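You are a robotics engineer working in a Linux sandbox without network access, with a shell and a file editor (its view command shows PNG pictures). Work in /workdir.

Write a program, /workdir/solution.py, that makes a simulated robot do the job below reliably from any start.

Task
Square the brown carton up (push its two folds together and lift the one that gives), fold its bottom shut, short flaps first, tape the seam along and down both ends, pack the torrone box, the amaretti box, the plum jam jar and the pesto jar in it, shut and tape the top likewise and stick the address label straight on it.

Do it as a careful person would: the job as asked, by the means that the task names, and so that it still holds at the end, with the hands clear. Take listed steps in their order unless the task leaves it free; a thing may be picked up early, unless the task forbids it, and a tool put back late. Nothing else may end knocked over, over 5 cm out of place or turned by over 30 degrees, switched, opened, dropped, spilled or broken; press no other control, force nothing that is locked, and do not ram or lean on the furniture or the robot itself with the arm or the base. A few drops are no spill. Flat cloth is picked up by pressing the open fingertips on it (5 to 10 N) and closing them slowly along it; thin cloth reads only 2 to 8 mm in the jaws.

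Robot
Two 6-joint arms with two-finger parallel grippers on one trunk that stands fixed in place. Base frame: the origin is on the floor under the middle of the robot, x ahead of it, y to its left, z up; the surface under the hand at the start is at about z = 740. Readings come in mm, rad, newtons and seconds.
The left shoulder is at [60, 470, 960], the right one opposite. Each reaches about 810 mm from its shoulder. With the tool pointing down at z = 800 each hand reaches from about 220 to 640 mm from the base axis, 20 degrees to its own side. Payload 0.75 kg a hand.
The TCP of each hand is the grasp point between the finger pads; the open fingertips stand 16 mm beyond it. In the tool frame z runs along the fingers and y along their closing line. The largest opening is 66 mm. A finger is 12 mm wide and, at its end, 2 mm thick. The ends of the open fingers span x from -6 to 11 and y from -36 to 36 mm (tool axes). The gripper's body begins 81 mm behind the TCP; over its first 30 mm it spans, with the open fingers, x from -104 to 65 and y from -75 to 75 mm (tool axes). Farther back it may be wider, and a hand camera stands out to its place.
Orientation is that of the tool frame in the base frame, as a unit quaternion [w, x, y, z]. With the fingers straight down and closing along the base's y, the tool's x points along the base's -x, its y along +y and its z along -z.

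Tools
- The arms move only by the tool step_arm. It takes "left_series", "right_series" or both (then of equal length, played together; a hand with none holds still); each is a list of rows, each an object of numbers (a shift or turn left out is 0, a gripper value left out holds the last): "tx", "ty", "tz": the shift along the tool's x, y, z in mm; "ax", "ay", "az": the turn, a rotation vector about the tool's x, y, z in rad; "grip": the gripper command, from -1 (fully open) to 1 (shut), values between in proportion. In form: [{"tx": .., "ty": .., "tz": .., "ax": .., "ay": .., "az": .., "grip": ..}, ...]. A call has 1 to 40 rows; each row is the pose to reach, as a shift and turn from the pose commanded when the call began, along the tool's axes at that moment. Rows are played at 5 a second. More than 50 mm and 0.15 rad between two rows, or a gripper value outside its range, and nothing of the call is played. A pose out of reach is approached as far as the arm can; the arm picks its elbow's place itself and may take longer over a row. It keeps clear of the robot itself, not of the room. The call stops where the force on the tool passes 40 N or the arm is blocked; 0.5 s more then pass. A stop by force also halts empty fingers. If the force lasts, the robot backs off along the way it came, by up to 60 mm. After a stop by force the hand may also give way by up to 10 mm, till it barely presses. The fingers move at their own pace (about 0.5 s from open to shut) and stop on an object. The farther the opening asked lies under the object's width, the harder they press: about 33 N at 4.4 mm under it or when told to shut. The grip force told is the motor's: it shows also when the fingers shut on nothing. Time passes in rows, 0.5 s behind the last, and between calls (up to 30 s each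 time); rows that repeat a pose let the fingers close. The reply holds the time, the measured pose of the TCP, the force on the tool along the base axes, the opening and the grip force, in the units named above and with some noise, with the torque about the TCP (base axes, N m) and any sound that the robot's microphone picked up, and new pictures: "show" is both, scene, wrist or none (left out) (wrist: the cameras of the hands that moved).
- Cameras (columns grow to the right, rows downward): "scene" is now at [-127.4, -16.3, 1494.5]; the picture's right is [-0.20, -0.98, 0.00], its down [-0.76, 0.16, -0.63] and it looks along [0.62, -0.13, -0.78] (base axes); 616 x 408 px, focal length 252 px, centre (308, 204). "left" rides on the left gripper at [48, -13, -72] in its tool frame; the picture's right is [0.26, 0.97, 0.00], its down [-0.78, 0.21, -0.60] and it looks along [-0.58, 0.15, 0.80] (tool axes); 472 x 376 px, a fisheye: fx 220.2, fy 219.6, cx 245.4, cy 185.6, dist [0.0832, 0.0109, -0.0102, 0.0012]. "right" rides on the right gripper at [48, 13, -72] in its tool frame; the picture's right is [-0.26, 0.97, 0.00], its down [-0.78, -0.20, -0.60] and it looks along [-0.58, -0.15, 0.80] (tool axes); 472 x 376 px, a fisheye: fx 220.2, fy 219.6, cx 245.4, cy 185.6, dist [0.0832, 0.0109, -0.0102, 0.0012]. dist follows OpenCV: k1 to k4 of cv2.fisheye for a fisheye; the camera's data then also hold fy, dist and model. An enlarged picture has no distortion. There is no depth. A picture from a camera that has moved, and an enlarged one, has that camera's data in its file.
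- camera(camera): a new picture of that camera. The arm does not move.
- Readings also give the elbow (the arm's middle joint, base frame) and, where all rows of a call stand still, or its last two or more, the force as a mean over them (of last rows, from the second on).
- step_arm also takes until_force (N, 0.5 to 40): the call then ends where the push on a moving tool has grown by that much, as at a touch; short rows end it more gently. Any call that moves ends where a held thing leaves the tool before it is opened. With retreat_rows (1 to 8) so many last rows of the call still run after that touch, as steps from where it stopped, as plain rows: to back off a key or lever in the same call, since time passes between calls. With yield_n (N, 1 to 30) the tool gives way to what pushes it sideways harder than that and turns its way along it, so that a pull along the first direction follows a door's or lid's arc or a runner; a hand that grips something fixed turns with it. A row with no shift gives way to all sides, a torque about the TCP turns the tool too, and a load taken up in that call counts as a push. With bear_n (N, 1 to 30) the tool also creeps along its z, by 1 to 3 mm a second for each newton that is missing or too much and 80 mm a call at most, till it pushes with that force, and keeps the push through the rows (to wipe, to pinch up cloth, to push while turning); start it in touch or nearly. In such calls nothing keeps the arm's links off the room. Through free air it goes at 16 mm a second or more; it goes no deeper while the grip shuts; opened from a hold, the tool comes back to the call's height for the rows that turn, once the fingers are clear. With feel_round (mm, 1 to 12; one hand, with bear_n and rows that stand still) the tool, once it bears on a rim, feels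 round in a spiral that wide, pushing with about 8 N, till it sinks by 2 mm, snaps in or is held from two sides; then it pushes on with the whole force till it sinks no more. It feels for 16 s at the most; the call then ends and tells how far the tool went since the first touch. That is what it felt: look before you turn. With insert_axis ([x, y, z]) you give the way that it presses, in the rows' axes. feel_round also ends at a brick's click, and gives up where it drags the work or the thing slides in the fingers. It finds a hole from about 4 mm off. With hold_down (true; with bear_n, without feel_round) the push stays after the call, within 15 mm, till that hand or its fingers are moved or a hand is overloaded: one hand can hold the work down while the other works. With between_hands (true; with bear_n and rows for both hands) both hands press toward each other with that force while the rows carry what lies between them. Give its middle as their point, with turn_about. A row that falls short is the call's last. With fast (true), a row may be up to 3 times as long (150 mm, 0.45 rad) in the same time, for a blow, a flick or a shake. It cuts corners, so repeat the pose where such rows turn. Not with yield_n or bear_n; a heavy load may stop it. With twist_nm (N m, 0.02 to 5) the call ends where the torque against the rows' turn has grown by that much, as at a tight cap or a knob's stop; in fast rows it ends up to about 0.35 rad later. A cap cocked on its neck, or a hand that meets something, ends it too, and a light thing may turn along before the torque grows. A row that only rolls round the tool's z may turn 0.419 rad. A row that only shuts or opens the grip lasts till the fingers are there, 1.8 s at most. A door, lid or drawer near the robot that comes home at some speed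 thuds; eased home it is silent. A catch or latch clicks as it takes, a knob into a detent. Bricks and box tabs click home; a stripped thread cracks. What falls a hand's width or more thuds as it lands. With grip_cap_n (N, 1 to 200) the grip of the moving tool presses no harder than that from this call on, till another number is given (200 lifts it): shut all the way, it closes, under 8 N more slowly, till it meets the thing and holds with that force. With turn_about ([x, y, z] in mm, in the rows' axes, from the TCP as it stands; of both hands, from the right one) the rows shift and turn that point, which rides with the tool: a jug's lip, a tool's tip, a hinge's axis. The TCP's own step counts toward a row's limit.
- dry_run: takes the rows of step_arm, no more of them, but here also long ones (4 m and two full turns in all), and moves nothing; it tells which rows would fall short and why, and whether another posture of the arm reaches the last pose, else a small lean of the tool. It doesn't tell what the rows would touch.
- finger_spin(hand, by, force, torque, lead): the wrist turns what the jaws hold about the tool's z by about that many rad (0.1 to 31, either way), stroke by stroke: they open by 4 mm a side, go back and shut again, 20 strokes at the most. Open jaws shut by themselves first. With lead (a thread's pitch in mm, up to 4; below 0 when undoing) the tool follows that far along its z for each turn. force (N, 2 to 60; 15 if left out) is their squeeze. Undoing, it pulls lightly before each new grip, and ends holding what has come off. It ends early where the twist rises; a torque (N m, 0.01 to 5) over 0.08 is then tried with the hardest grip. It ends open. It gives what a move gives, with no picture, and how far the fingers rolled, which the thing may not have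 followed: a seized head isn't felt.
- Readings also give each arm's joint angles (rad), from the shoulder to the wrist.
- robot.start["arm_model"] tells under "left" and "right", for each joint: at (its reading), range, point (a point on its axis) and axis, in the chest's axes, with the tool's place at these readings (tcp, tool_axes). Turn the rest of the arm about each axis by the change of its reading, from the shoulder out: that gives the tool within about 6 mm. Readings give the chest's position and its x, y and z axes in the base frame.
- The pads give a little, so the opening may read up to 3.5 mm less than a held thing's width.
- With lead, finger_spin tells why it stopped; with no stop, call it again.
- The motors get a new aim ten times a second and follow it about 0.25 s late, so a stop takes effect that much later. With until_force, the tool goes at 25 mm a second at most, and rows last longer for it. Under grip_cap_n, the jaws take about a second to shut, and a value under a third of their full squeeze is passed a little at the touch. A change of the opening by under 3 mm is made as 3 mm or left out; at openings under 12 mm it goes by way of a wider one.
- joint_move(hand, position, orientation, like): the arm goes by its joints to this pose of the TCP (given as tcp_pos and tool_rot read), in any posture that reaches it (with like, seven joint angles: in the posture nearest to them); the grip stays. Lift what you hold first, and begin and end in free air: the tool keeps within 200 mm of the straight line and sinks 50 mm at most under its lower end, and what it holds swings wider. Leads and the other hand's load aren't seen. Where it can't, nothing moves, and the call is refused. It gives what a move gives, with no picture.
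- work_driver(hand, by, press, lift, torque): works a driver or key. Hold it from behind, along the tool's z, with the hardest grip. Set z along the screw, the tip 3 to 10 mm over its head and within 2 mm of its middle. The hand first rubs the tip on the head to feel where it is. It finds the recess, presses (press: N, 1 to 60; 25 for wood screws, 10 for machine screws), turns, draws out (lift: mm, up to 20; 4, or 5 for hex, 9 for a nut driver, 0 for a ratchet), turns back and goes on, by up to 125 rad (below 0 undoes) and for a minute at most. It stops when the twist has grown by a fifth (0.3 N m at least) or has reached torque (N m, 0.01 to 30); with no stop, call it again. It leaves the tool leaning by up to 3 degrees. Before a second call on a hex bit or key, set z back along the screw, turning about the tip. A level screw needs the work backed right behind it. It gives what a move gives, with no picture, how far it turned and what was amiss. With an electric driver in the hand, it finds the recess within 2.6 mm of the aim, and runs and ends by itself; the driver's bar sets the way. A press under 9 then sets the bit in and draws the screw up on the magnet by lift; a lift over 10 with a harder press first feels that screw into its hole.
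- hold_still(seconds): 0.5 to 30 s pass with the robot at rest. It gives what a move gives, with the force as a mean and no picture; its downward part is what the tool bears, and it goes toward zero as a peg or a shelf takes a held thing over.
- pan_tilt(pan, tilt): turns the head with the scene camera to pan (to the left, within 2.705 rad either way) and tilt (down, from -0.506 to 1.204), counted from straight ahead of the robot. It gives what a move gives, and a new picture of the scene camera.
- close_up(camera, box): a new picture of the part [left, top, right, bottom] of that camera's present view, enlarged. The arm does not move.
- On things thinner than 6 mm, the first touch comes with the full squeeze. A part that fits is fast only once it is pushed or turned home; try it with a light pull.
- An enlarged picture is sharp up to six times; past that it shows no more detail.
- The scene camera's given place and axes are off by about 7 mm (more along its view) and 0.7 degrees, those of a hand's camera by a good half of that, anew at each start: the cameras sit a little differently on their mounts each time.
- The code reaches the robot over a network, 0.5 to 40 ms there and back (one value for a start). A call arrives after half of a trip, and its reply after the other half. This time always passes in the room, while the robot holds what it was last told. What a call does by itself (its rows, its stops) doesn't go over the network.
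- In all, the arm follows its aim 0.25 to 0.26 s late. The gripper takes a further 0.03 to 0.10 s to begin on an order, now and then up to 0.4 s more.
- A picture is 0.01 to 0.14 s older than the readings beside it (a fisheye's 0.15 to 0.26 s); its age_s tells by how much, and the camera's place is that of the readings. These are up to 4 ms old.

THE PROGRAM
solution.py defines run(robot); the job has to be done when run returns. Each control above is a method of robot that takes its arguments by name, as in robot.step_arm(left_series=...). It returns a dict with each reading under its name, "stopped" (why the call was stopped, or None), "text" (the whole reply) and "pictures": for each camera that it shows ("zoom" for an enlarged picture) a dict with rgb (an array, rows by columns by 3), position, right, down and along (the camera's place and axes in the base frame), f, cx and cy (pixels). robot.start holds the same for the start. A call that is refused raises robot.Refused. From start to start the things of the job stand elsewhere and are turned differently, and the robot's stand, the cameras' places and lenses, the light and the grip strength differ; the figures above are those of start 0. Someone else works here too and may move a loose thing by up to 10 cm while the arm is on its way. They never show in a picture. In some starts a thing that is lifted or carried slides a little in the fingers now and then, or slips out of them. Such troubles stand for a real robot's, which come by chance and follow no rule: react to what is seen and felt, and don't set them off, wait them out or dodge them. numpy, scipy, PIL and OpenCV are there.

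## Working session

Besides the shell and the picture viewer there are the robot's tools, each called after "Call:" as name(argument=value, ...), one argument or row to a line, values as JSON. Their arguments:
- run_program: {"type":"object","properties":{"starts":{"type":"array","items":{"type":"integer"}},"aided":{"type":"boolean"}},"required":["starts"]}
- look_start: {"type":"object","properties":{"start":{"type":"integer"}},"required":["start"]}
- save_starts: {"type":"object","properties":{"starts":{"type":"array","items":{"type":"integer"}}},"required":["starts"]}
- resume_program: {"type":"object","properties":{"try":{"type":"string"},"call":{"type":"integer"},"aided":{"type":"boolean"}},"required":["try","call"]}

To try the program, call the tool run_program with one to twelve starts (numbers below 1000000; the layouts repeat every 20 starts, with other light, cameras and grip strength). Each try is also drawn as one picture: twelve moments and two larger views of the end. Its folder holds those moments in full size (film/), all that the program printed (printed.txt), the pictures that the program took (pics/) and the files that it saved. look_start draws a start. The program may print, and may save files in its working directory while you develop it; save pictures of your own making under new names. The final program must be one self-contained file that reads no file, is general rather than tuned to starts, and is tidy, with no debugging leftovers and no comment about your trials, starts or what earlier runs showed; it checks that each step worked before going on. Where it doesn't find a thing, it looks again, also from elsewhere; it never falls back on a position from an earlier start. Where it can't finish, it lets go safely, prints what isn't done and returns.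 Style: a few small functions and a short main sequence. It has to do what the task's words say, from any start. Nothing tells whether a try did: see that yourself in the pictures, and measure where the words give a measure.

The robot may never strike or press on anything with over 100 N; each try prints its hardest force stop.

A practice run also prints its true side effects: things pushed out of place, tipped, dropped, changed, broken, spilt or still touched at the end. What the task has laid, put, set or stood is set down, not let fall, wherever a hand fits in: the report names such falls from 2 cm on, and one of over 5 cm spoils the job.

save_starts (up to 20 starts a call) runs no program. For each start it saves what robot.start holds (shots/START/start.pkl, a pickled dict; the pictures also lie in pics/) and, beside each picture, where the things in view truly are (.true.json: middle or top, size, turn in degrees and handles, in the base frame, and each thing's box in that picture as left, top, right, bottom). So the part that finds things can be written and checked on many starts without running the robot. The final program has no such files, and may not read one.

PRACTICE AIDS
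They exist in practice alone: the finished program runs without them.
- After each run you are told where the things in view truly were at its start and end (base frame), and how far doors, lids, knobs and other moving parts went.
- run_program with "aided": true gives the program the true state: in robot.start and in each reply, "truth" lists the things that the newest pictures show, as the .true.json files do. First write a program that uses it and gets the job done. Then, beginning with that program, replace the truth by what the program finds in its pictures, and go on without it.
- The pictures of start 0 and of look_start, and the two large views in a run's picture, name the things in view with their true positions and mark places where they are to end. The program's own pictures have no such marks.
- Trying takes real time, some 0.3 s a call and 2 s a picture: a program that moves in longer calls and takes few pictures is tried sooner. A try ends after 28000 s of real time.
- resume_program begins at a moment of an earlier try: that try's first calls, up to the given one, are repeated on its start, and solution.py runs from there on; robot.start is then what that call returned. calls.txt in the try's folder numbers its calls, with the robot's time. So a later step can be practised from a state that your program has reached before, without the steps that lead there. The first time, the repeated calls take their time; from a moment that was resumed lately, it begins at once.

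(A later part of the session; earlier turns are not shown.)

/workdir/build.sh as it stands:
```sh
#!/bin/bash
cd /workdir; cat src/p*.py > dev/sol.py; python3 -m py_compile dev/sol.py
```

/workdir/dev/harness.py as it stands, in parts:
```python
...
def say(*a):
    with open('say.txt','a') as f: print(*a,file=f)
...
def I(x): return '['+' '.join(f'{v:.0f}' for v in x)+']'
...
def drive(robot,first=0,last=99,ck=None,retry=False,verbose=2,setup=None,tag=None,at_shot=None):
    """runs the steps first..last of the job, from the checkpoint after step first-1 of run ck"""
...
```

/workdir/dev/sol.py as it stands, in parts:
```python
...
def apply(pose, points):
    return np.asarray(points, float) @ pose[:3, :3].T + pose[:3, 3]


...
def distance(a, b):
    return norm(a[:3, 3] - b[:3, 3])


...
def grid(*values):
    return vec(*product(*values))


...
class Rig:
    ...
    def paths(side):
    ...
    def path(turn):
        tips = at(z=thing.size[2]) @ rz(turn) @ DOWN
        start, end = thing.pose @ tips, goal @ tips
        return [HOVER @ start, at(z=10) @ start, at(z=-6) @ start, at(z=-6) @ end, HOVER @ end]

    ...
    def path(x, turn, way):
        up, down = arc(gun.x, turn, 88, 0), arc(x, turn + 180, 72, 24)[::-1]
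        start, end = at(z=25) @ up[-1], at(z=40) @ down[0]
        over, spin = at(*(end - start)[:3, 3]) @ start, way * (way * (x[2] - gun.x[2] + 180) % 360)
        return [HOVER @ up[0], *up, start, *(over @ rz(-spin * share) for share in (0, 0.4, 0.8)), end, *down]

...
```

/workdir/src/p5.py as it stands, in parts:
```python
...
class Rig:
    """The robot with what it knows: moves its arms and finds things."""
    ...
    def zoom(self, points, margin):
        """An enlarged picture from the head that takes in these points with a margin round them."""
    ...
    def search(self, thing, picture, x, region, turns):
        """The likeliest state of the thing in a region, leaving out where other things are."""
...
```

```bash
cd /workdir && cat > dev/pics.py <<'E'
"""pics.py RUN a b cols [scale]: the program's pictures between two calls, as v/a.png"""
import sys,glob,re
from PIL import Image,ImageDraw
run,a,b,cols=sys.argv[1],*map(int,sys.argv[2:5]); k=float(sys.argv[5]) if len(sys.argv)>5 else .5
fs=[f for f in sorted(glob.glob(f'/workdir/runs/{run}/pics/*.png'),key=lambda f:int(re.search(r'/(\d+)_[a-z]+.png',f)[1])) if a<=int(re.search(r'/(\d+)_[a-z]+.png',f)[1])<=b]
w,h=int(616*k),int(408*k); W=Image.new('RGB',(w*cols,h*-(-len(fs)//cols)))
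for i,f in enumerate(fs):
    im=Image.open(f).convert('RGB'); im.thumbnail((w,h)); ImageDraw.Draw(im).text((3,3),f.split('/')[-1][:-4],fill=(255,255,0)); W.paste(im,(w*(i%cols),h*(i//cols)))
W.save('/workdir/v/a.png'); print(len(fs))
E
awk '$2>560 && $2<720 {printf "%s:%s:%s ", $1,$2,substr($4,1,2)}' runs/092_start119/calls.txt; ls runs/092_start119/pics | grep png | sort -n | tail -45 | tr '\n' ' '
```

```text
439:564.3:st 440:565.4:ho 441:565.4:ca 442:565.4:cl 443:574.5:st 444:576.5:st 445:582.4:st 446:583.3:st 447:584.7:st 448:587.1:jo 449:587.1:cl 450:587.4:cl 451:589.7:jo 452:590.7:ho 453:590.7:ca 454:593.1:jo 455:593.1:cl 456:594.4:st 457:596.3:jo 458:598.9:jo 459:601.0:jo 460:602.1:jo 461:602.1:cl 462:603.2:st 463:603.9:st 464:604.6:st 465:606.0:st 466:610.7:st 467:612.4:st 468:612.5:cl 469:613.5:st 470:615.5:jo 471:617.3:jo 472:619.2:jo 473:621.0:jo 474:622.8:jo 475:624.6:jo 476:626.4:jo 477:627.2:jo 478:627.2:cl 479:628.7:st 480:629.5:st 481:630.3:st 482:631.8:st 483:640.5:st 484:641.3:st 485:642.3:st 486:644.6:st 487:645.5:st 488:647.8:st 489:649.7:jo 490:651.5:jo 491:653.3:jo 492:655.1:jo 493:656.9:jo 494:658.7:jo 495:658.7:cl 496:659.8:st 497:662.1:jo 498:664.3:jo 499:666.0:jo 500:666.9:jo 501:666.9:cl 502:667.1:cl 503:668.0:st 504:669.0:jo 505:670.4:jo 506:670.4:cl 507:671.6:st 508:672.4:st 509:673.3:st 510:674.7:st 511:677.0:st 512:678.8:st 513:678.8:cl 514:679.9:st 515:681.8:jo 516:683.7:jo 517:685.5:jo 518:687.4:jo 519:689.2:jo 520:691.0:jo 521:692.8:jo 522:693.7:jo 523:693.7:cl 524:695.2:st 525:695.9:st 526:696.7:st 527:698.2:st 528:706.8:st 529:707.5:st 530:709.6:st 531:709.6:cl 532:709.8:cl 533:710.0:cl 534:711.1:st 535:712.6:jo 536:714.7:jo 537:716.7:jo 538:719.3:jo 416_right.png 421_right.png 434_right.png 435_zoom.png 440_zoom.png 444_zoom.png 456_right.png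 457_zoom.png 475_right.png 476_zoom.png 487_right.png 488_zoom.png 496_zoom.png 497_zoom.png 500_right.png 502_zoom.png 508_zoom.png 515_zoom.png 526_zoom.png 544_zoom.png 550_zoom.png 551_zoom.png 555_zoom.png 562_zoom.png 573_zoom.png 581_zoom.png 582_zoom.png 583_zoom.png 592_zoom.png 600_zoom.png 601_zoom.png 605_zoom.png 613_zoom.png 614_zoom.png 620_zoom.png 628_zoom.png 636_zoom.png 644_zoom.png 645_zoom.png 649_zoom.png 658_zoom.png 659_zoom.png 665_zoom.png 672_zoom.png 680_zoom.png 
```

```bash
cd /workdir && python3 dev/pics.py 092_start119 496 605 4 .55; cat runs/092_start119/pics/515_zoom.json | head -c 600
```

```text
20
{"position": [-126.7, -8.0, 1493.7], "right": [-0.0994, -0.995, 0.0], "down": [-0.7789, 0.0778, -0.6224], "along": [0.6193, -0.0619, -0.7827], "f": 892.3, "cx": 396.5, "cy": 132.0, "age_s": 0.073}
```

View /workdir/v/a.png

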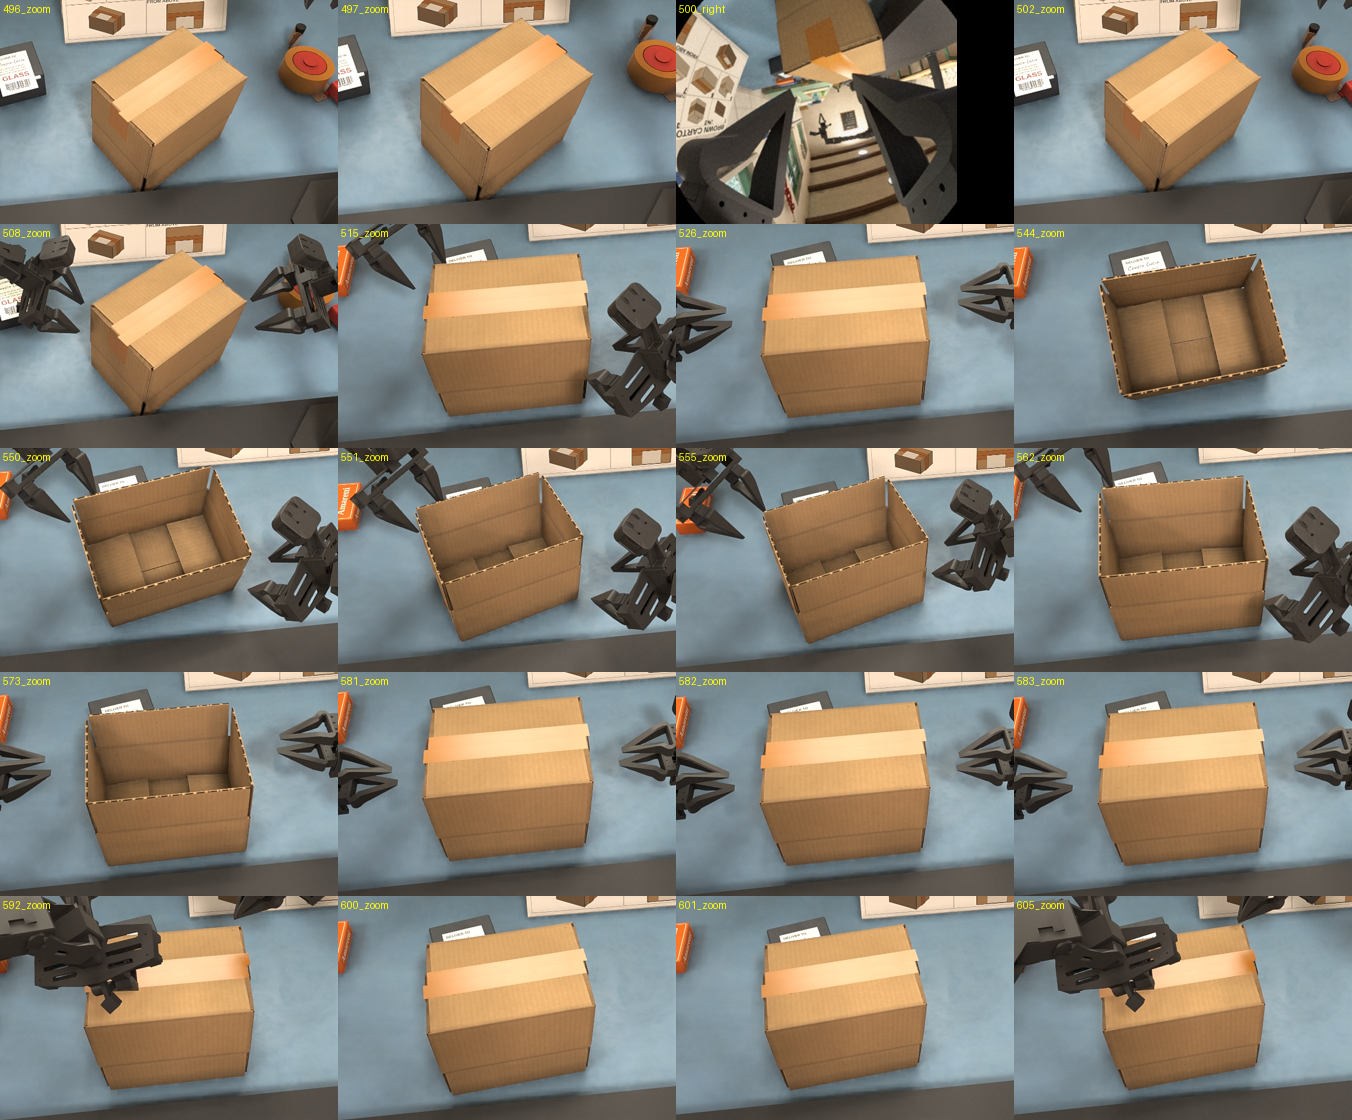

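```bash
cd /workdir && ls runs/092_start114/pics | grep png | sort -n | tail -32 | tr '\n' ' '; echo; ls runs/092_start116/pics | grep png | sort -n | tail -70 | head -40| tr '\n' ' ' ; echo; ls runs/092_start117/pics | grep png | sort -n | tail -60 | tr '\n' ' '; echo;  ls runs/092_start109/pics | grep png | sort -n | tail -40 | tr '\n' ' '
```

```text
276_left.png 278_zoom.png 283_zoom.png 292_zoom.png 293_zoom.png 295_zoom.png 300_zoom.png 317_zoom.png 322_zoom.png 335_zoom.png 341_zoom.png 348_zoom.png 349_zoom.png 350_zoom.png 358_zoom.png 378_zoom.png 385_zoom.png 386_zoom.png 390_zoom.png 410_zoom.png 417_zoom.png 418_zoom.png 422_zoom.png 441_zoom.png 449_zoom.png 450_zoom.png 454_zoom.png 471_zoom.png 478_zoom.png 479_zoom.png 483_zoom.png 500_zoom.png 
114_scene.png 115_zoom.png 116_scene.png 117_zoom.png 118_scene.png 119_scene.png 120_zoom.png 121_scene.png 124_left.png 126_left.png 136_scene.png 137_zoom.png 138_zoom.png 139_zoom.png 140_zoom.png 141_zoom.png 142_zoom.png 143_scene.png 144_zoom.png 145_scene.png 146_scene.png 147_zoom.png 148_scene.png 151_left.png 153_left.png 163_scene.png 164_zoom.png 165_zoom.png 166_zoom.png 167_zoom.png 168_zoom.png 169_zoom.png 170_scene.png 171_zoom.png 172_scene.png 173_scene.png 174_zoom.png 175_scene.png 178_left.png 180_left.png 
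377_zoom.png 378_zoom.png 382_zoom.png 398_zoom.png 399_zoom.png 408_zoom.png 415_zoom.png 416_zoom.png 423_right.png 427_right.png 440_right.png 441_zoom.png 446_zoom.png 450_zoom.png 459_zoom.png 460_scene.png 461_zoom.png 462_zoom.png 463_zoom.png 464_scene.png 465_zoom.png 466_zoom.png 467_scene.png 468_scene.png 469_zoom.png 470_zoom.png 471_scene.png 474_right.png 476_right.png 478_right.png 486_zoom.png 487_zoom.png 488_zoom.png 496_zoom.png 497_zoom.png 498_zoom.png 499_scene.png 500_zoom.png 501_zoom.png 502_scene.png 503_scene.png 504_zoom.png 505_zoom.png 506_scene.png 509_right.png 511_right.png 519_zoom.png 520_zoom.png 521_zoom.png 522_scene.png 523_zoom.png 524_zoom.png 525_scene.png 526_scene.png 527_zoom.png 528_zoom.png 529_scene.png 532_right.png 534_right.png 536_right.png 
611_left.png 627_zoom.png 636_zoom.png 637_zoom.png 641_left.png 646_left.png 664_zoom.png 674_zoom.png 675_zoom.png 679_left.png 684_left.png 701_zoom.png 702_zoom.png 707_left.png 712_left.png 725_zoom.png 729_zoom.png 753_zoom.png 754_zoom.png 758_zoom.png 778_zoom.png 779_zoom.png 785_zoom.png 792_zoom.png 793_zoom.png 798_right.png 803_right.png 821_zoom.png 822_scene.png 823_zoom.png 824_zoom.png 831_zoom.png 832_zoom.png 833_zoom.png 840_zoom.png 841_zoom.png 842_zoom.png 849_zoom.png 850_zoom.png 851_zoom.png 
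```

```bash
cd /workdir && python3 - <<'E'
from PIL import Image,ImageDraw
L=[('114','385_zoom'),('114','500_zoom'),('116','114_scene'),('116','115_zoom'),('116','124_left'),('116','140_zoom'),('117','450_zoom'),('117','459_zoom'),('117','460_scene'),('117','476_right'),('117','478_right'),('117','487_zoom'),('117','521_zoom'),('109','803_right'),('109','821_zoom'),('109','851_zoom')]
w,h=400,265; W=Image.new('RGB',(4*w,4*h))
for i,(s,f) in enumerate(L):
    im=Image.open(f'runs/092_start{s}/pics/{f}.png').convert('RGB'); im.thumbnail((w,h)); ImageDraw.Draw(im).text((3,3),s+' '+f,fill=(255,255,0)); W.paste(im,(w*(i%4),h*(i//4)))
W.save('v/a.png')
E
```

```text
(no output)
```

View /workdir/v/a.png

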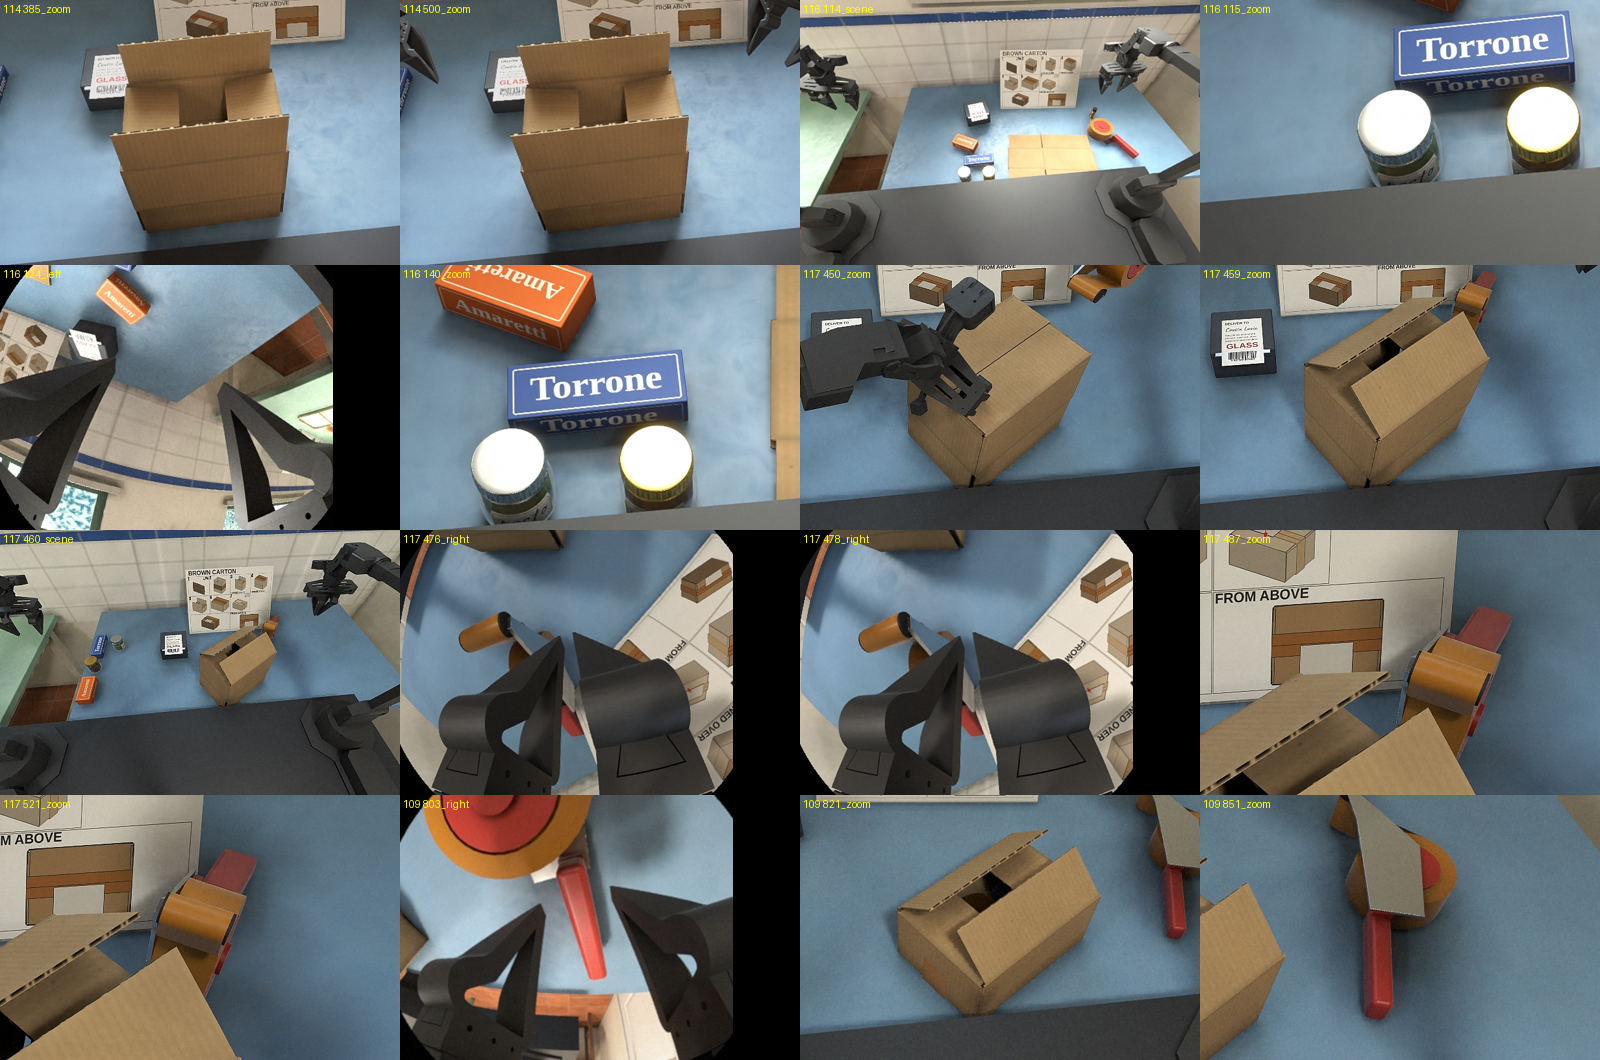

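```bash
cd /workdir
cat > solution.py <<'E'
import sys; sys.path.insert(0,'/workdir/dev')
from harness import *
def run(robot):
    f=sol.Rig.play
    def play(rig,paths,speed=180,turn=35,touch=False):
        if speed==90 and touch and len(paths)==2 and len(paths[rig.left])>3:
            f(rig,{a:p[:-1] for a,p in paths.items()},speed,turn,touch)
            rig.zoom(sol.apply(rig.left.pose,sol.grid((-120,120),(-120,120),(0,230))),40); say('  air',rig.robot.n,{k:I(v['centre']) for k,v in rig.robot.T.items() if k in rig.robot.fresh and k[0]=='C'},'gap',sol.distance(rig.left.pose,rig.right.pose))
            return f(rig,{a:p[-1:] for a,p in paths.items()},speed,turn,touch)
        return f(rig,paths,speed,turn,touch)
    sol.Rig.play=play
    drive(robot,0,23,verbose=1,retry=True)
E
cat kin.sh; wc -l dev/kin.py
```

```text
#!/bin/bash
cd /workdir; ./build.sh; cd dev; (python3 kin.py 1 2 3 6 9 > /tmp/s1 2>&1 & python3 kin.py 11 12 16 18 19 > /tmp/s2 2>&1; wait); cat /tmp/s1 /tmp/s2 | cut -c1-400
60 dev/kin.py
```

Call:
run_program(
  starts=[109,114,116,117,119],
  aided=true,
)

```text
start 109: the program ran to its end; ended at 347 s after 305 calls; force stops 0; side effects: gift carton right is still touched; gift carton left is still touched; picture: runs/093_start109/film.png
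truly, at the start (base frame, mm): brown carton middle [459.0, -55.0, 742.0], turned -91.0 degrees; torrone box middle [362.0, 163.0, 755.0], turned -100.0 degrees; brown carton inside top [409.0, -54.0, 823.0], turned -91.0 degrees; amaretti box middle [469.0, 149.0, 758.0], turned -90.0 degrees; plum jam jar middle [280.0, 98.0, 770.0], turned 72.0 degrees; pesto jar middle [277.0, 253.0, 770.0], turned -102.0 degrees; address label middle [601.0, 145.0, 815.0], turned -63.0 degrees; brown carton front bottom flap middle [362.0, -54.0, 742.0], turned to 0.0 degrees (shut 90.0, open 0.0); brown carton left bottom flap middle [367.0, -19.0, 748.0], turned to 0.0 degrees (shut 90.0, open 0.0); brown carton back bottom flap middle [360.0, -213.0, 751.0], turned to 0.0 degrees (shut 90.0, open 0.0); brown carton left wall middle [459.0, -20.0, 748.0], turned to 2.0 degrees (shut 90.0, open 0.0); brown carton back wall middle [456.0, -215.0, 751.0], turned to 178.0 degrees (shut 90.0, open 0.0); brown carton left top flap middle [552.0, -22.0, 748.0], turned to 0.0 degrees (shut 90.0, open 0.0); brown carton front top flap middle [555.0, -57.0, 742.0], turned to 0.0 degrees (shut 90.0, open 0.0); brown carton back top flap middle [552.0, -217.0, 751.0], turned to 0.0 degrees (shut 90.0, open 0.0); label feeder middle [624.0, 157.0, 777.0], turned -63.0 degrees
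truly, at the end (base frame, mm): brown carton middle [259.0, 12.0, 939.0], turned -90.0 degrees; torrone box middle [591.0, 453.0, 755.0], turned 180.0 degrees; amaretti box middle [466.0, 457.0, 758.0], turned 90.0 degrees; plum jam jar middle [282.0, 454.0, 770.0], turned 75.0 degrees; pesto jar middle [381.0, 456.0, 770.0], turned -102.0 degrees; address label middle [601.0, 145.0, 815.0], turned -63.0 degrees; brown carton left wall middle [341.0, 131.0, 938.0], turned to 92.1 degrees (shut 90.0, open 0.0); brown carton right wall middle [340.0, -102.0, 936.0], turned to 92.1 degrees (shut 90.0, open 0.0); brown carton right top flap middle [338.0, -102.0, 844.0], turned to -0.0 degrees (shut 90.0, open 0.0); brown carton left bottom flap middle [343.0, 131.0, 1030.0], turned to -0.0 degrees (shut 90.0, open 0.0); brown carton left top flap middle [339.0, 132.0, 845.0], turned to -0.0 degrees (shut 90.0, open 0.0); brown carton right bottom flap middle [342.0, -103.0, 1029.0], turned to -0.0 degrees (shut 90.0, open 0.0); brown carton back wall middle [422.0, 17.0, 935.0], turned to 87.9 degrees (shut 90.0, open 0.0); brown carton back bottom flap middle [424.0, 17.0, 1032.0], turned to 0.0 degrees (shut 90.0, open 0.0); brown carton back top flap middle [420.0, 18.0, 839.0], turned to 0.0 degrees (shut 90.0, open 0.0); brown carton front top flap middle [257.0, 13.0, 842.0], turned to 0.2 degrees (shut 90.0, open 0.0)
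truly, parts that move: brown carton front bottom flap turns from 90 (shut) to 0 (open) degrees: 0 at the start, 0 to 0.5 on the way, 0.5 at the end; brown carton left bottom flap turns from 90 (shut) to 0 (open) degrees: 0 at the start, 0 to 0 on the way, -0 at the end; brown carton back bottom flap turns from 90 (shut) to 0 (open) degrees: 0 at the start, 0 to 0 on the way, 0 at the end; brown carton left wall turns from 90 (shut) to 0 (open) degrees: 2 at the start, 2 to 135 on the way, 92.1 at the end; brown carton back wall turns from 90 (shut) to 0 (open) degrees: 178 at the start, 45 to 178 on the way, 87.9 at the end; brown carton left top flap turns from 90 (shut) to 0 (open) degrees: 0 at the start, 0 to 0 on the way, -0 at the end; brown carton front top flap turns from 90 (shut) to 0 (open) degrees: 0 at the start, 0 to 0.2 on the way, 0.2 at the end; brown carton back top flap turns from 90 (shut) to 0 (open) degrees: 0 at the start, 0 to 0 on the way, 0 at the end

start 114: the program ran to its end; ended at 366 s after 325 calls; force stops 0; side effects: gift carton right is still touched; gift carton left is still touched; picture: runs/093_start114/film.png
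truly, at the start (base frame, mm): brown carton middle [395.0, -20.0, 742.0], turned -90.0 degrees; torrone box middle [360.0, 195.0, 755.0], turned -89.0 degrees; brown carton inside top [345.0, -20.0, 823.0], turned -90.0 degrees; amaretti box middle [443.0, 190.0, 758.0], turned -89.0 degrees; plum jam jar middle [271.0, 140.0, 770.0], turned -75.0 degrees; pesto jar middle [370.0, 320.0, 770.0], turned 120.0 degrees; address label middle [555.0, 190.0, 815.0], turned -90.0 degrees; brown carton back bottom flap middle [299.0, -180.0, 751.0], turned to 0.0 degrees (shut 90.0, open 0.0); brown carton front bottom flap middle [299.0, -20.0, 742.0], turned to 0.0 degrees (shut 90.0, open 0.0); brown carton back wall middle [395.0, -180.0, 751.0], turned to 178.0 degrees (shut 90.0, open 0.0); brown carton left bottom flap middle [303.0, 15.0, 748.0], turned to 0.0 degrees (shut 90.0, open 0.0); brown carton left wall middle [395.0, 15.0, 748.0], turned to 2.0 degrees (shut 90.0, open 0.0); brown carton back top flap middle [491.0, -180.0, 751.0], turned to 0.0 degrees (shut 90.0, open 0.0); brown carton front top flap middle [491.0, -20.0, 742.0], turned to 0.0 degrees (shut 90.0, open 0.0); brown carton left top flap middle [487.0, 15.0, 748.0], turned to 0.0 degrees (shut 90.0, open 0.0); label feeder middle [581.0, 190.0, 777.0], turned -90.0 degrees
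truly, at the end (base frame, mm): brown carton middle [259.0, 11.0, 937.0], turned -90.0 degrees; torrone box middle [582.0, 455.0, 755.0], turned 0.0 degrees; amaretti box middle [585.0, 364.0, 758.0], turned -1.0 degrees; plum jam jar middle [456.0, 457.0, 770.0], turned -75.0 degrees; pesto jar middle [362.0, 458.0, 770.0], turned 119.0 degrees; address label middle [555.0, 190.0, 815.0], turned -90.0 degrees; brown carton left wall middle [341.0, 130.0, 937.0], turned to 91.3 degrees (shut 90.0, open 0.0); brown carton right wall middle [340.0, -104.0, 934.0], turned to 91.3 degrees (shut 90.0, open 0.0); brown carton right top flap middle [339.0, -103.0, 842.0], turned to -0.0 degrees (shut 90.0, open 0.0); brown carton left bottom flap middle [342.0, 128.0, 1030.0], turned to 0.0 degrees (shut 90.0, open 0.0); brown carton left top flap middle [340.0, 131.0, 845.0], turned to 0.0 degrees (shut 90.0, open 0.0); brown carton right bottom flap middle [341.0, -105.0, 1027.0], turned to -0.0 degrees (shut 90.0, open 0.0); brown carton back wall middle [422.0, 14.0, 935.0], turned to 88.7 degrees (shut 90.0, open 0.0); brown carton back bottom flap middle [423.0, 13.0, 1031.0], turned to 0.0 degrees (shut 90.0, open 0.0); brown carton back top flap middle [421.0, 16.0, 838.0], turned to 0.0 degrees (shut 90.0, open 0.0); brown carton front top flap middle [258.0, 12.0, 840.0], turned to 0.2 degrees (shut 90.0, open 0.0)
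truly, parts that move: brown carton back bottom flap turns from 90 (shut) to 0 (open) degrees: 0 at the start, 0 to 0 on the way, 0 at the end; brown carton front bottom flap turns from 90 (shut) to 0 (open) degrees: 0 at the start, 0 to 0.1 on the way, 0.1 at the end; brown carton back wall turns from 90 (shut) to 0 (open) degrees: 178 at the start, 45 to 178 on the way, 88.7 at the end; brown carton left bottom flap turns from 90 (shut) to 0 (open) degrees: 0 at the start, 0 to 0 on the way, 0 at the end; brown carton left wall turns from 90 (shut) to 0 (open) degrees: 2 at the start, 2 to 135 on the way, 91.3 at the end; brown carton back top flap turns from 90 (shut) to 0 (open) degrees: 0 at the start, 0 to 0 on the way, 0 at the end; brown carton front top flap turns from 90 (shut) to 0 (open) degrees: 0 at the start, 0 to 0.2 on the way, 0.2 at the end; brown carton left top flap turns from 90 (shut) to 0 (open) degrees: 0 at the start, 0 to 0 on the way, 0 at the end

start 116: the program ran to its end; ended at 484 s after 414 calls; force stops 0; side effects: gift carton right is still touched; gift carton left is still touched; picture: runs/093_start116/film.png
truly, at the start (base frame, mm): brown carton middle [302.0, -201.0, 742.0], turned -97.0 degrees; torrone box middle [310.0, 45.0, 755.0], turned -89.0 degrees; brown carton inside top [253.0, -195.0, 823.0], turned -97.0 degrees; amaretti box middle [407.0, 106.0, 758.0], turned 63.0 degrees; plum jam jar middle [231.0, 5.0, 770.0], turned -101.0 degrees; pesto jar middle [238.0, 104.0, 770.0], turned -76.0 degrees; address label middle [556.0, 41.0, 815.0], turned -79.0 degrees; brown carton back top flap middle [378.0, -371.0, 751.0], turned to 0.0 degrees (shut 90.0, open 0.0); brown carton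 back wall middle [282.0, -359.0, 751.0], turned to 178.0 degrees (shut 90.0, open 0.0); brown carton front top flap middle [398.0, -213.0, 742.0], turned to 0.0 degrees (shut 90.0, open 0.0); brown carton left top flap middle [398.0, -177.0, 748.0], turned to 0.0 degrees (shut 90.0, open 0.0); brown carton left wall middle [306.0, -166.0, 748.0], turned to 2.0 degrees (shut 90.0, open 0.0); brown carton back bottom flap middle [187.0, -347.0, 751.0], turned to 0.0 degrees (shut 90.0, open 0.0); red tape gun middle [390.0, -578.0, 769.0], turned 22.0 degrees; brown carton front bottom flap middle [206.0, -189.0, 742.0], turned to 0.0 degrees (shut 90.0, open 0.0); brown carton left bottom flap middle [215.0, -154.0, 748.0], turned to 0.0 degrees (shut 90.0, open 0.0)
truly, at the end (base frame, mm): brown carton middle [258.0, 17.0, 930.0], turned -87.0 degrees; torrone box middle [574.0, 400.0, 755.0], turned -180.0 degrees; amaretti box middle [424.0, 399.0, 758.0], turned 1.0 degrees; plum jam jar middle [581.0, 306.0, 770.0], turned -100.0 degrees; pesto jar middle [241.0, 398.0, 770.0], turned -79.0 degrees; address label middle [556.0, 41.0, 815.0], turned -79.0 degrees; brown carton right wall middle [346.0, -102.0, 927.0], turned to 84.9 degrees (shut 90.0, open 0.0); brown carton left wall middle [334.0, 131.0, 931.0], turned to 84.9 degrees (shut 90.0, open 0.0); brown carton left bottom flap middle [335.0, 130.0, 1023.0], turned to 0.0 degrees (shut 90.0, open 0.0); brown carton right bottom flap middle [347.0, -104.0, 1020.0], turned to 0.0 degrees (shut 90.0, open 0.0); brown carton right top flap middle [344.0, -101.0, 835.0], turned to 0.0 degrees (shut 90.0, open 0.0); brown carton left top flap middle [332.0, 133.0, 838.0], turned to -0.0 degrees (shut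 90.0, open 0.0); brown carton back wall middle [422.0, 12.0, 928.0], turned to 95.1 degrees (shut 90.0, open 0.0); brown carton back bottom flap middle [423.0, 10.0, 1024.0], turned to 0.0 degrees (shut 90.0, open 0.0); brown carton back top flap middle [420.0, 13.0, 831.0], turned to -0.0 degrees (shut 90.0, open 0.0); brown carton front bottom flap middle [260.0, 16.0, 1027.0], turned to 0.2 degrees (shut 90.0, open 0.0)
truly, parts that move: brown carton back top flap turns from 90 (shut) to 0 (open) degrees: 0 at the start, 0 to 0 on the way, -0 at the end; brown carton back wall turns from 90 (shut) to 0 (open) degrees: 178 at the start, 45 to 178 on the way, 95.1 at the end; brown carton front top flap turns from 90 (shut) to 0 (open) degrees: 0 at the start, 0 to 0.1 on the way, 0.1 at the end; brown carton left top flap turns from 90 (shut) to 0 (open) degrees: 0 at the start, 0 to 0 on the way, -0 at the end; brown carton left wall turns from 90 (shut) to 0 (open) degrees: 2 at the start, 2 to 135 on the way, 84.9 at the end; brown carton back bottom flap turns from 90 (shut) to 0 (open) degrees: 0 at the start, 0 to 0 on the way, 0 at the end; brown carton front bottom flap turns from 90 (shut) to 0 (open) degrees: 0 at the start, 0 to 0.2 on the way, 0.2 at the end; brown carton left bottom flap turns from 90 (shut) to 0 (open) degrees: 0 at the start, 0 to 0 on the way, 0 at the end

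start 117: the program ran to its end; ended at 377 s after 328 calls; force stops 0; side effects: gift carton right is still touched; gift carton left is still touched; picture: runs/093_start117/film.png
truly, at the start (base frame, mm): brown carton middle [345.0, -170.0, 742.0], turned -90.0 degrees; torrone box middle [310.0, 45.0, 755.0], turned -89.0 degrees; brown carton inside top [295.0, -170.0, 823.0], turned -90.0 degrees; amaretti box middle [393.0, 40.0, 758.0], turned -89.0 degrees; plum jam jar middle [223.0, 106.0, 770.0], turned 140.0 degrees; pesto jar middle [308.0, 180.0, 770.0], turned 1.0 degrees; address label middle [505.0, 40.0, 815.0], turned -90.0 degrees; brown carton back wall middle [345.0, -330.0, 751.0], turned to 178.0 degrees (shut 90.0, open 0.0); brown carton back top flap middle [441.0, -330.0, 751.0], turned to 0.0 degrees (shut 90.0, open 0.0); brown carton left wall middle [345.0, -135.0, 748.0], turned to 2.0 degrees (shut 90.0, open 0.0); brown carton front top flap middle [441.0, -170.0, 742.0], turned to 0.0 degrees (shut 90.0, open 0.0); brown carton left top flap middle [437.0, -135.0, 748.0], turned to 0.0 degrees (shut 90.0, open 0.0); brown carton back bottom flap middle [249.0, -330.0, 751.0], turned to 0.0 degrees (shut 90.0, open 0.0); brown carton front bottom flap middle [249.0, -170.0, 742.0], turned to 0.0 degrees (shut 90.0, open 0.0); brown carton left bottom flap middle [253.0, -135.0, 748.0], turned to 0.0 degrees (shut 90.0, open 0.0); label feeder middle [531.0, 40.0, 777.0], turned -90.0 degrees
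truly, at the end (base frame, mm): brown carton middle [256.0, 16.0, 939.0], turned -89.0 degrees; torrone box middle [580.0, 396.0, 755.0], turned 0.0 degrees; amaretti box middle [324.0, 398.0, 758.0], turned 0.0 degrees; plum jam jar middle [444.0, 397.0, 770.0], turned 140.0 degrees; pesto jar middle [589.0, 306.0, 770.0], turned 6.0 degrees; address label middle [505.0, 40.0, 815.0], turned -90.0 degrees; brown carton right wall middle [339.0, -104.0, 936.0], turned to 87.0 degrees (shut 90.0, open 0.0); brown carton left wall middle [337.0, 130.0, 937.0], turned to 87.0 degrees (shut 90.0, open 0.0); brown carton right top flap middle [336.0, -103.0, 844.0], turned to 0.0 degrees (shut 90.0, open 0.0); brown carton left bottom flap middle [340.0, 130.0, 1029.0], turned to 0.0 degrees (shut 90.0, open 0.0); brown carton right bottom flap middle [341.0, -104.0, 1028.0], turned to 0.0 degrees (shut 90.0, open 0.0); brown carton left top flap middle [335.0, 130.0, 844.0], turned to -0.0 degrees (shut 90.0, open 0.0); brown carton back wall middle [420.0, 10.0, 934.0], turned to 93.0 degrees (shut 90.0, open 0.0); brown carton back top flap middle [417.0, 10.0, 838.0], turned to -0.0 degrees (shut 90.0, open 0.0); brown carton back bottom flap middle [422.0, 9.0, 1031.0], turned to 0.0 degrees (shut 90.0, open 0.0); brown carton front bottom flap middle [259.0, 16.0, 1035.0], turned to 0.1 degrees (shut 90.0, open 0.0)
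truly, parts that move: brown carton back wall turns from 90 (shut) to 0 (open) degrees: 178 at the start, 45 to 178 on the way, 93 at the end; brown carton back top flap turns from 90 (shut) to 0 (open) degrees: 0 at the start, 0 to 0 on the way, -0 at the end; brown carton left wall turns from 90 (shut) to 0 (open) degrees: 2 at the start, 2 to 135 on the way, 87 at the end; brown carton front top flap turns from 90 (shut) to 0 (open) degrees: 0 at the start, 0 to 0.1 on the way, 0.1 at the end; brown carton left top flap turns from 90 (shut) to 0 (open) degrees: 0 at the start, 0 to 0 on the way, -0 at the end; brown carton back bottom flap turns from 90 (shut) to 0 (open) degrees: 0 at the start, 0 to 0 on the way, 0 at the end; brown carton front bottom flap turns from 90 (shut) to 0 (open) degrees: 0 at the start, 0 to 0.1 on the way, 0.1 at the end; brown carton left bottom flap turns from 90 (shut) to 0 (open) degrees: 0 at the start, 0 to 0 on the way, 0 at the end

start 119: the program ran to its end; ended at 361 s after 323 calls; force stops 0; side effects: gift carton right is still touched; gift carton left is still touched; picture: runs/093_start119/film.png
truly, at the start (base frame, mm): brown carton middle [386.0, -151.0, 742.0], turned -124.0 degrees; torrone box middle [296.0, 94.0, 755.0], turned -91.0 degrees; brown carton inside top [345.0, -124.0, 823.0], turned -124.0 degrees; amaretti box middle [393.0, 90.0, 758.0], turned -89.0 degrees; plum jam jar middle [262.0, 219.0, 770.0], turned -55.0 degrees; pesto jar middle [380.0, 220.0, 770.0], turned -88.0 degrees; address label middle [490.0, 82.0, 815.0], turned -77.0 degrees; brown carton left bottom flap middle [329.0, -71.0, 748.0], turned to 0.0 degrees (shut 90.0, open 0.0); brown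 carton front bottom flap middle [306.0, -98.0, 742.0], turned to 0.0 degrees (shut 90.0, open 0.0); brown carton left wall middle [405.0, -122.0, 748.0], turned to 2.0 degrees (shut 90.0, open 0.0); label feeder middle [515.0, 88.0, 777.0], turned -77.0 degrees; brown carton left top flap middle [482.0, -174.0, 748.0], turned to 0.0 degrees (shut 90.0, open 0.0); brown carton back bottom flap middle [217.0, -231.0, 751.0], turned to 0.0 degrees (shut 90.0, open 0.0); brown carton front top flap middle [466.0, -205.0, 742.0], turned to 0.0 degrees (shut 90.0, open 0.0); brown carton back wall middle [297.0, -284.0, 751.0], turned to 178.0 degrees (shut 90.0, open 0.0); brown carton back top flap middle [377.0, -338.0, 751.0], turned to 0.0 degrees (shut 90.0, open 0.0)
truly, at the end (base frame, mm): brown carton middle [259.0, 12.0, 936.0], turned -88.0 degrees; torrone box middle [583.0, 450.0, 755.0], turned 0.0 degrees; amaretti box middle [583.0, 361.0, 758.0], turned -1.0 degrees; plum jam jar middle [452.0, 437.0, 770.0], turned -55.0 degrees; pesto jar middle [364.0, 438.0, 770.0], turned -88.0 degrees; brown carton right wall middle [345.0, -109.0, 933.0], turned to 84.8 degrees (shut 90.0, open 0.0); brown carton left wall middle [337.0, 124.0, 935.0], turned to 84.8 degrees (shut 90.0, open 0.0); brown carton left bottom flap middle [339.0, 124.0, 1027.0], turned to 0.0 degrees (shut 90.0, open 0.0); brown carton right bottom flap middle [346.0, -110.0, 1025.0], turned to 0.0 degrees (shut 90.0, open 0.0); brown carton right top flap middle [343.0, -108.0, 840.0], turned to 0.0 degrees (shut 90.0, open 0.0); brown carton left top flap middle [335.0, 125.0, 843.0], turned to 0.0 degrees (shut 90.0, open 0.0); brown carton back wall middle [423.0, 3.0, 932.0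], turned to 95.2 degrees (shut 90.0, open 0.0); brown carton back bottom flap middle [425.0, 2.0, 1028.0], turned to 0.0 degrees (shut 90.0, open 0.0); brown carton back top flap middle [421.0, 4.0, 836.0], turned to 0.0 degrees (shut 90.0, open 0.0); brown carton front bottom flap middle [261.0, 11.0, 1032.0], turned to 0.0 degrees (shut 90.0, open 0.0); brown carton front top flap middle [257.0, 13.0, 839.0], turned to 0.1 degrees (shut 90.0, open 0.0)
truly, parts that move: brown carton left bottom flap turns from 90 (shut) to 0 (open) degrees: 0 at the start, 0 to 0 on the way, 0 at the end; brown carton front bottom flap turns from 90 (shut) to 0 (open) degrees: 0 at the start, 0 to 0 on the way, 0 at the end; brown carton left wall turns from 90 (shut) to 0 (open) degrees: 2 at the start, 2 to 135 on the way, 84.8 at the end; brown carton left top flap turns from 90 (shut) to 0 (open) degrees: 0 at the start, 0 to 0 on the way, 0 at the end; brown carton back bottom flap turns from 90 (shut) to 0 (open) degrees: 0 at the start, 0 to 0 on the way, 0 at the end; brown carton front top flap turns from 90 (shut) to 0 (open) degrees: 0 at the start, 0 to 0.1 on the way, 0.1 at the end; brown carton back wall turns from 90 (shut) to 0 (open) degrees: 178 at the start, 45 to 178 on the way, 95.2 at the end; brown carton back top flap turns from 90 (shut) to 0 (open) degrees: 0 at the start, 0 to 0 on the way, 0 at the end
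```

```bash
cd /workdir && grep -h "FAIL" runs/093_start109/say.txt | cut -c1-250; grep -n "pesto\|RETRY\|==" runs/093_start116/say.txt | cut -c1-150 | head -50; cat dev/kin.py
```

```text
FAIL 5 KeyError('centre') call 304 @insist:2083 stand_on_head:1377 roll_over:1369 play:8
1:== 0 call 89 t 91 real 84
2:   103 head pesto j MISS 0.36 [250 5 0 0]  
3:   106 head pesto j MISS 0.14 [265 10 0 0]  
4:   112 hand pesto j MISS 0.28 [390 -75 0 0]  
5:   RETRY 113 'the pesto jar is not to be seen') find_things:1203 find:1100
6:   128 head pesto j MISS 0.34 [250 5 0 0]  
7:   131 head pesto j MISS 0.14 [265 10 0 0]  
8:   137 hand pesto j MISS 0.32 [385 -80 0 0]  
9:   RETRY 138 'the pesto jar is not to be seen') find_things:1203 find:1100
10:== 1 call 156 t 133 real 129
11:   257 hand pesto j 0.74 [248 104 0 0] err[10 0 0] 
13:   RETRY 261 'a hand is held up') set_aside:1706 move_to:1596 carry:1574 reach:911
15:   280 hand pesto j 0.72 [240 111 0 0] err[11 1 0] 
17:   RETRY 284 'a hand is held up') set_aside:1706 move_to:1596 carry:1574 reach:911
19:   303 hand pesto j 0.74 [231 121 0 0] err[11 1 0] 
21:   RETRY 309 'a hand is held up') set_aside:1706 move_to:1596 carry:1574 reach:911
23:== 2 call 341 t 356 real 334
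24:== 3 call 355 t 371 real 346
29:== 4 call 400 t 461 real 431
"""python3 dev/kin.py LAYOUT.. : plays the job on a purely kinematic robot, and tells clearances and failures"""
from world import *
LINE=open('/workdir/dev/sol.py').read().split('def viewpoints')[0].count('\n')
class Fake:
    class Refused(Exception): pass
    joint=0
    def __init__(s,n):
        s.start=pickle.load(open(f'/workdir/shots/{n}/start.pkl','rb')); s.arm={h:Arm(h,s.start) for h in('left','right')}; s.t=0; s.n=0; s.near={}
    def reply(s):
        r={'stopped':None,'time':s.t}; s.n+=1
        for h,a in s.arm.items(): r.update({h+'_joint angles':np.insert(a.q,2,0),h+'_gripper_width':a.width})
        return r
    def watch(s,h):
        rig=s.rig; a=getattr(rig,h); a.q=s.arm[h].q; a.width=s.arm[h].width; P,t=a.body(a.q); o=rig.other(a); o.q=s.arm[o.name].q
        if not s.joint: s.near[h[0]+':bend']=min(s.near.get(h[0]+':bend',(1e9,0)),(abs(a.q[4])*50,next((f.lineno for f in traceback.extract_stack()[::-1] if f.filename.endswith('sol.py') and f.lineno>LINE),0)))
        for name,parts in [('trunk',[TRUNK]),('table',[TABLE_TOP]),('arm',o.parts())]+[(th.name[:6],th.solid(th.x)) for th in rig.things() if th is not rig.carton]:
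            k=h[0]+':'+name; s.near[k]=min(s.near.get(k,(1e9,0)),((gaps(P,parts)-t).min(),next((f.lineno for f in traceback.extract_stack()[::-1] if f.filename.endswith('sol.py') and f.lineno>LINE),0)))
    def step_arm(s,**k):
        R={h:k[h+'_series'] for h in s.arm if h+'_series' in k}; n=len(next(iter(R.values()))); assert n<=40 and all(len(r)==n for r in R.values())
        base={h:s.arm[h].tcp(s.arm[h].command) for h in R}; last={h:np.zeros(6) for h in R}
        for i in range(n):
            for h in R:
                a=s.arm[h]; r=R[h][i]; a.mass,a.load=getattr(s.rig,h).mass,getattr(s.rig,h).load; l=last[h]
                v=last[h]=vec(*[r.get(x,0) for x in('tx','ty','tz','ax','ay','az')]); assert norm((v-l)[:3])<=50 and norm(difference(turned(*np.degrees(v[3:])),turned(*np.degrees(l[3:])))[1])<=8.59,('row too long',v-l)
                if 'grip' in r: a.width=33*(1-r['grip']); a.width=s.grab(h) if a.width<1 else a.width; continue
                q=a.joints_for(base[h]@at(*v[:3])@turned(*np.degrees(v[3:]))@TIP,a.command); assert q is not None,'out of reach'
                a.command=q; a.q=np.clip(a.q,q-a.lead(q,1),q-a.lead(q,-1))
            if i%3==0 or i==n-1: [s.watch(h) for h in R]
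        s.t+=n/5+.7; return s.reply()
    def grab(s,h):
        p=s.arm[h].pose[:3,3]
        for th in (s.rig.gun,*s.rig.goods):
            if th.x is not None and gaps(p[None],th.solid(th.x))[0]<0: return th.thickness-1
        return 0
    def joint_move(s,hand,position,orientation,like):
        a=s.arm[hand]; a.command=vec(*like)[JOINTS]; a.q=a.command-a.lead(a.command,0); s.t+=2.5; s.joint=1; s.watch(hand); s.joint=0; return s.reply()
    def hold_still(s,seconds): s.t+=seconds; return s.reply()
def fake_find(s,t):
    if t is s.carton and t.stance=='lying': t.x[3]=33 if t.x[3]<12 else 33.5 if t.x[3]==33 else 88
    return 0
Rig.find=fake_find; Rig.look_near=lambda *a:True; sol.measure_gun=lambda rig:0
Rig.find=fake_find
for name in ('check_label','on_feeder'): setattr(sol,name,lambda *a:0)
sol.tape_contrast=lambda *a:1
class P: colours=lambda s,p:p*0+1
Rig.zoom=Rig.hand_view=lambda *a:P()
def lenient(ok,what):
    if not any(w in what for w in('give','do not hold')): check(ok,what)
sol.check=lenient
for n in map(int,sys.argv[1:]):
    F=Fake(n); rig=F.rig=world(n,F); rig.gun_home=rig.gun.x; choose_places(rig); rig.rest(); t0=time.time(); out=[]
    for k,(name,step,*a) in enumerate(job(rig)[2:],2):
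        F.near={}; t=F.t
        try: step(rig,*a)
        except (Trouble,AssertionError) as e: out.append(f'FAIL {k} {name}: {e} @'+' '.join(f'{f.name}:{f.lineno}' for f in traceback.extract_tb(e.__traceback__)[1:-1])); break
        own=a[0].name[:6] if a and isinstance(a[0],Thing) else 'tape g' if 'tape' in name else 'label' if 'label' in name else ''
        low=' '.join(f'{c}={v:.0f}@{l}' for c,(v,l) in F.near.items() if (v<-10 and 'tape' not in name if 'table' in c else v<8) and c[2:]!=own)
        if low and k>1: out.append(f'[{k} {low}]')
        if k==5 and 'V' in os.environ: out.append(str([th.x[:3].round().astype(int).tolist() for th in (rig.gun,*rig.goods)]).replace(' ',''))
    print(n,f'sim {F.t:.0f}s {F.n} calls cpu {time.time()-t0:.0f}s',' '.join(out),flush=True)
```

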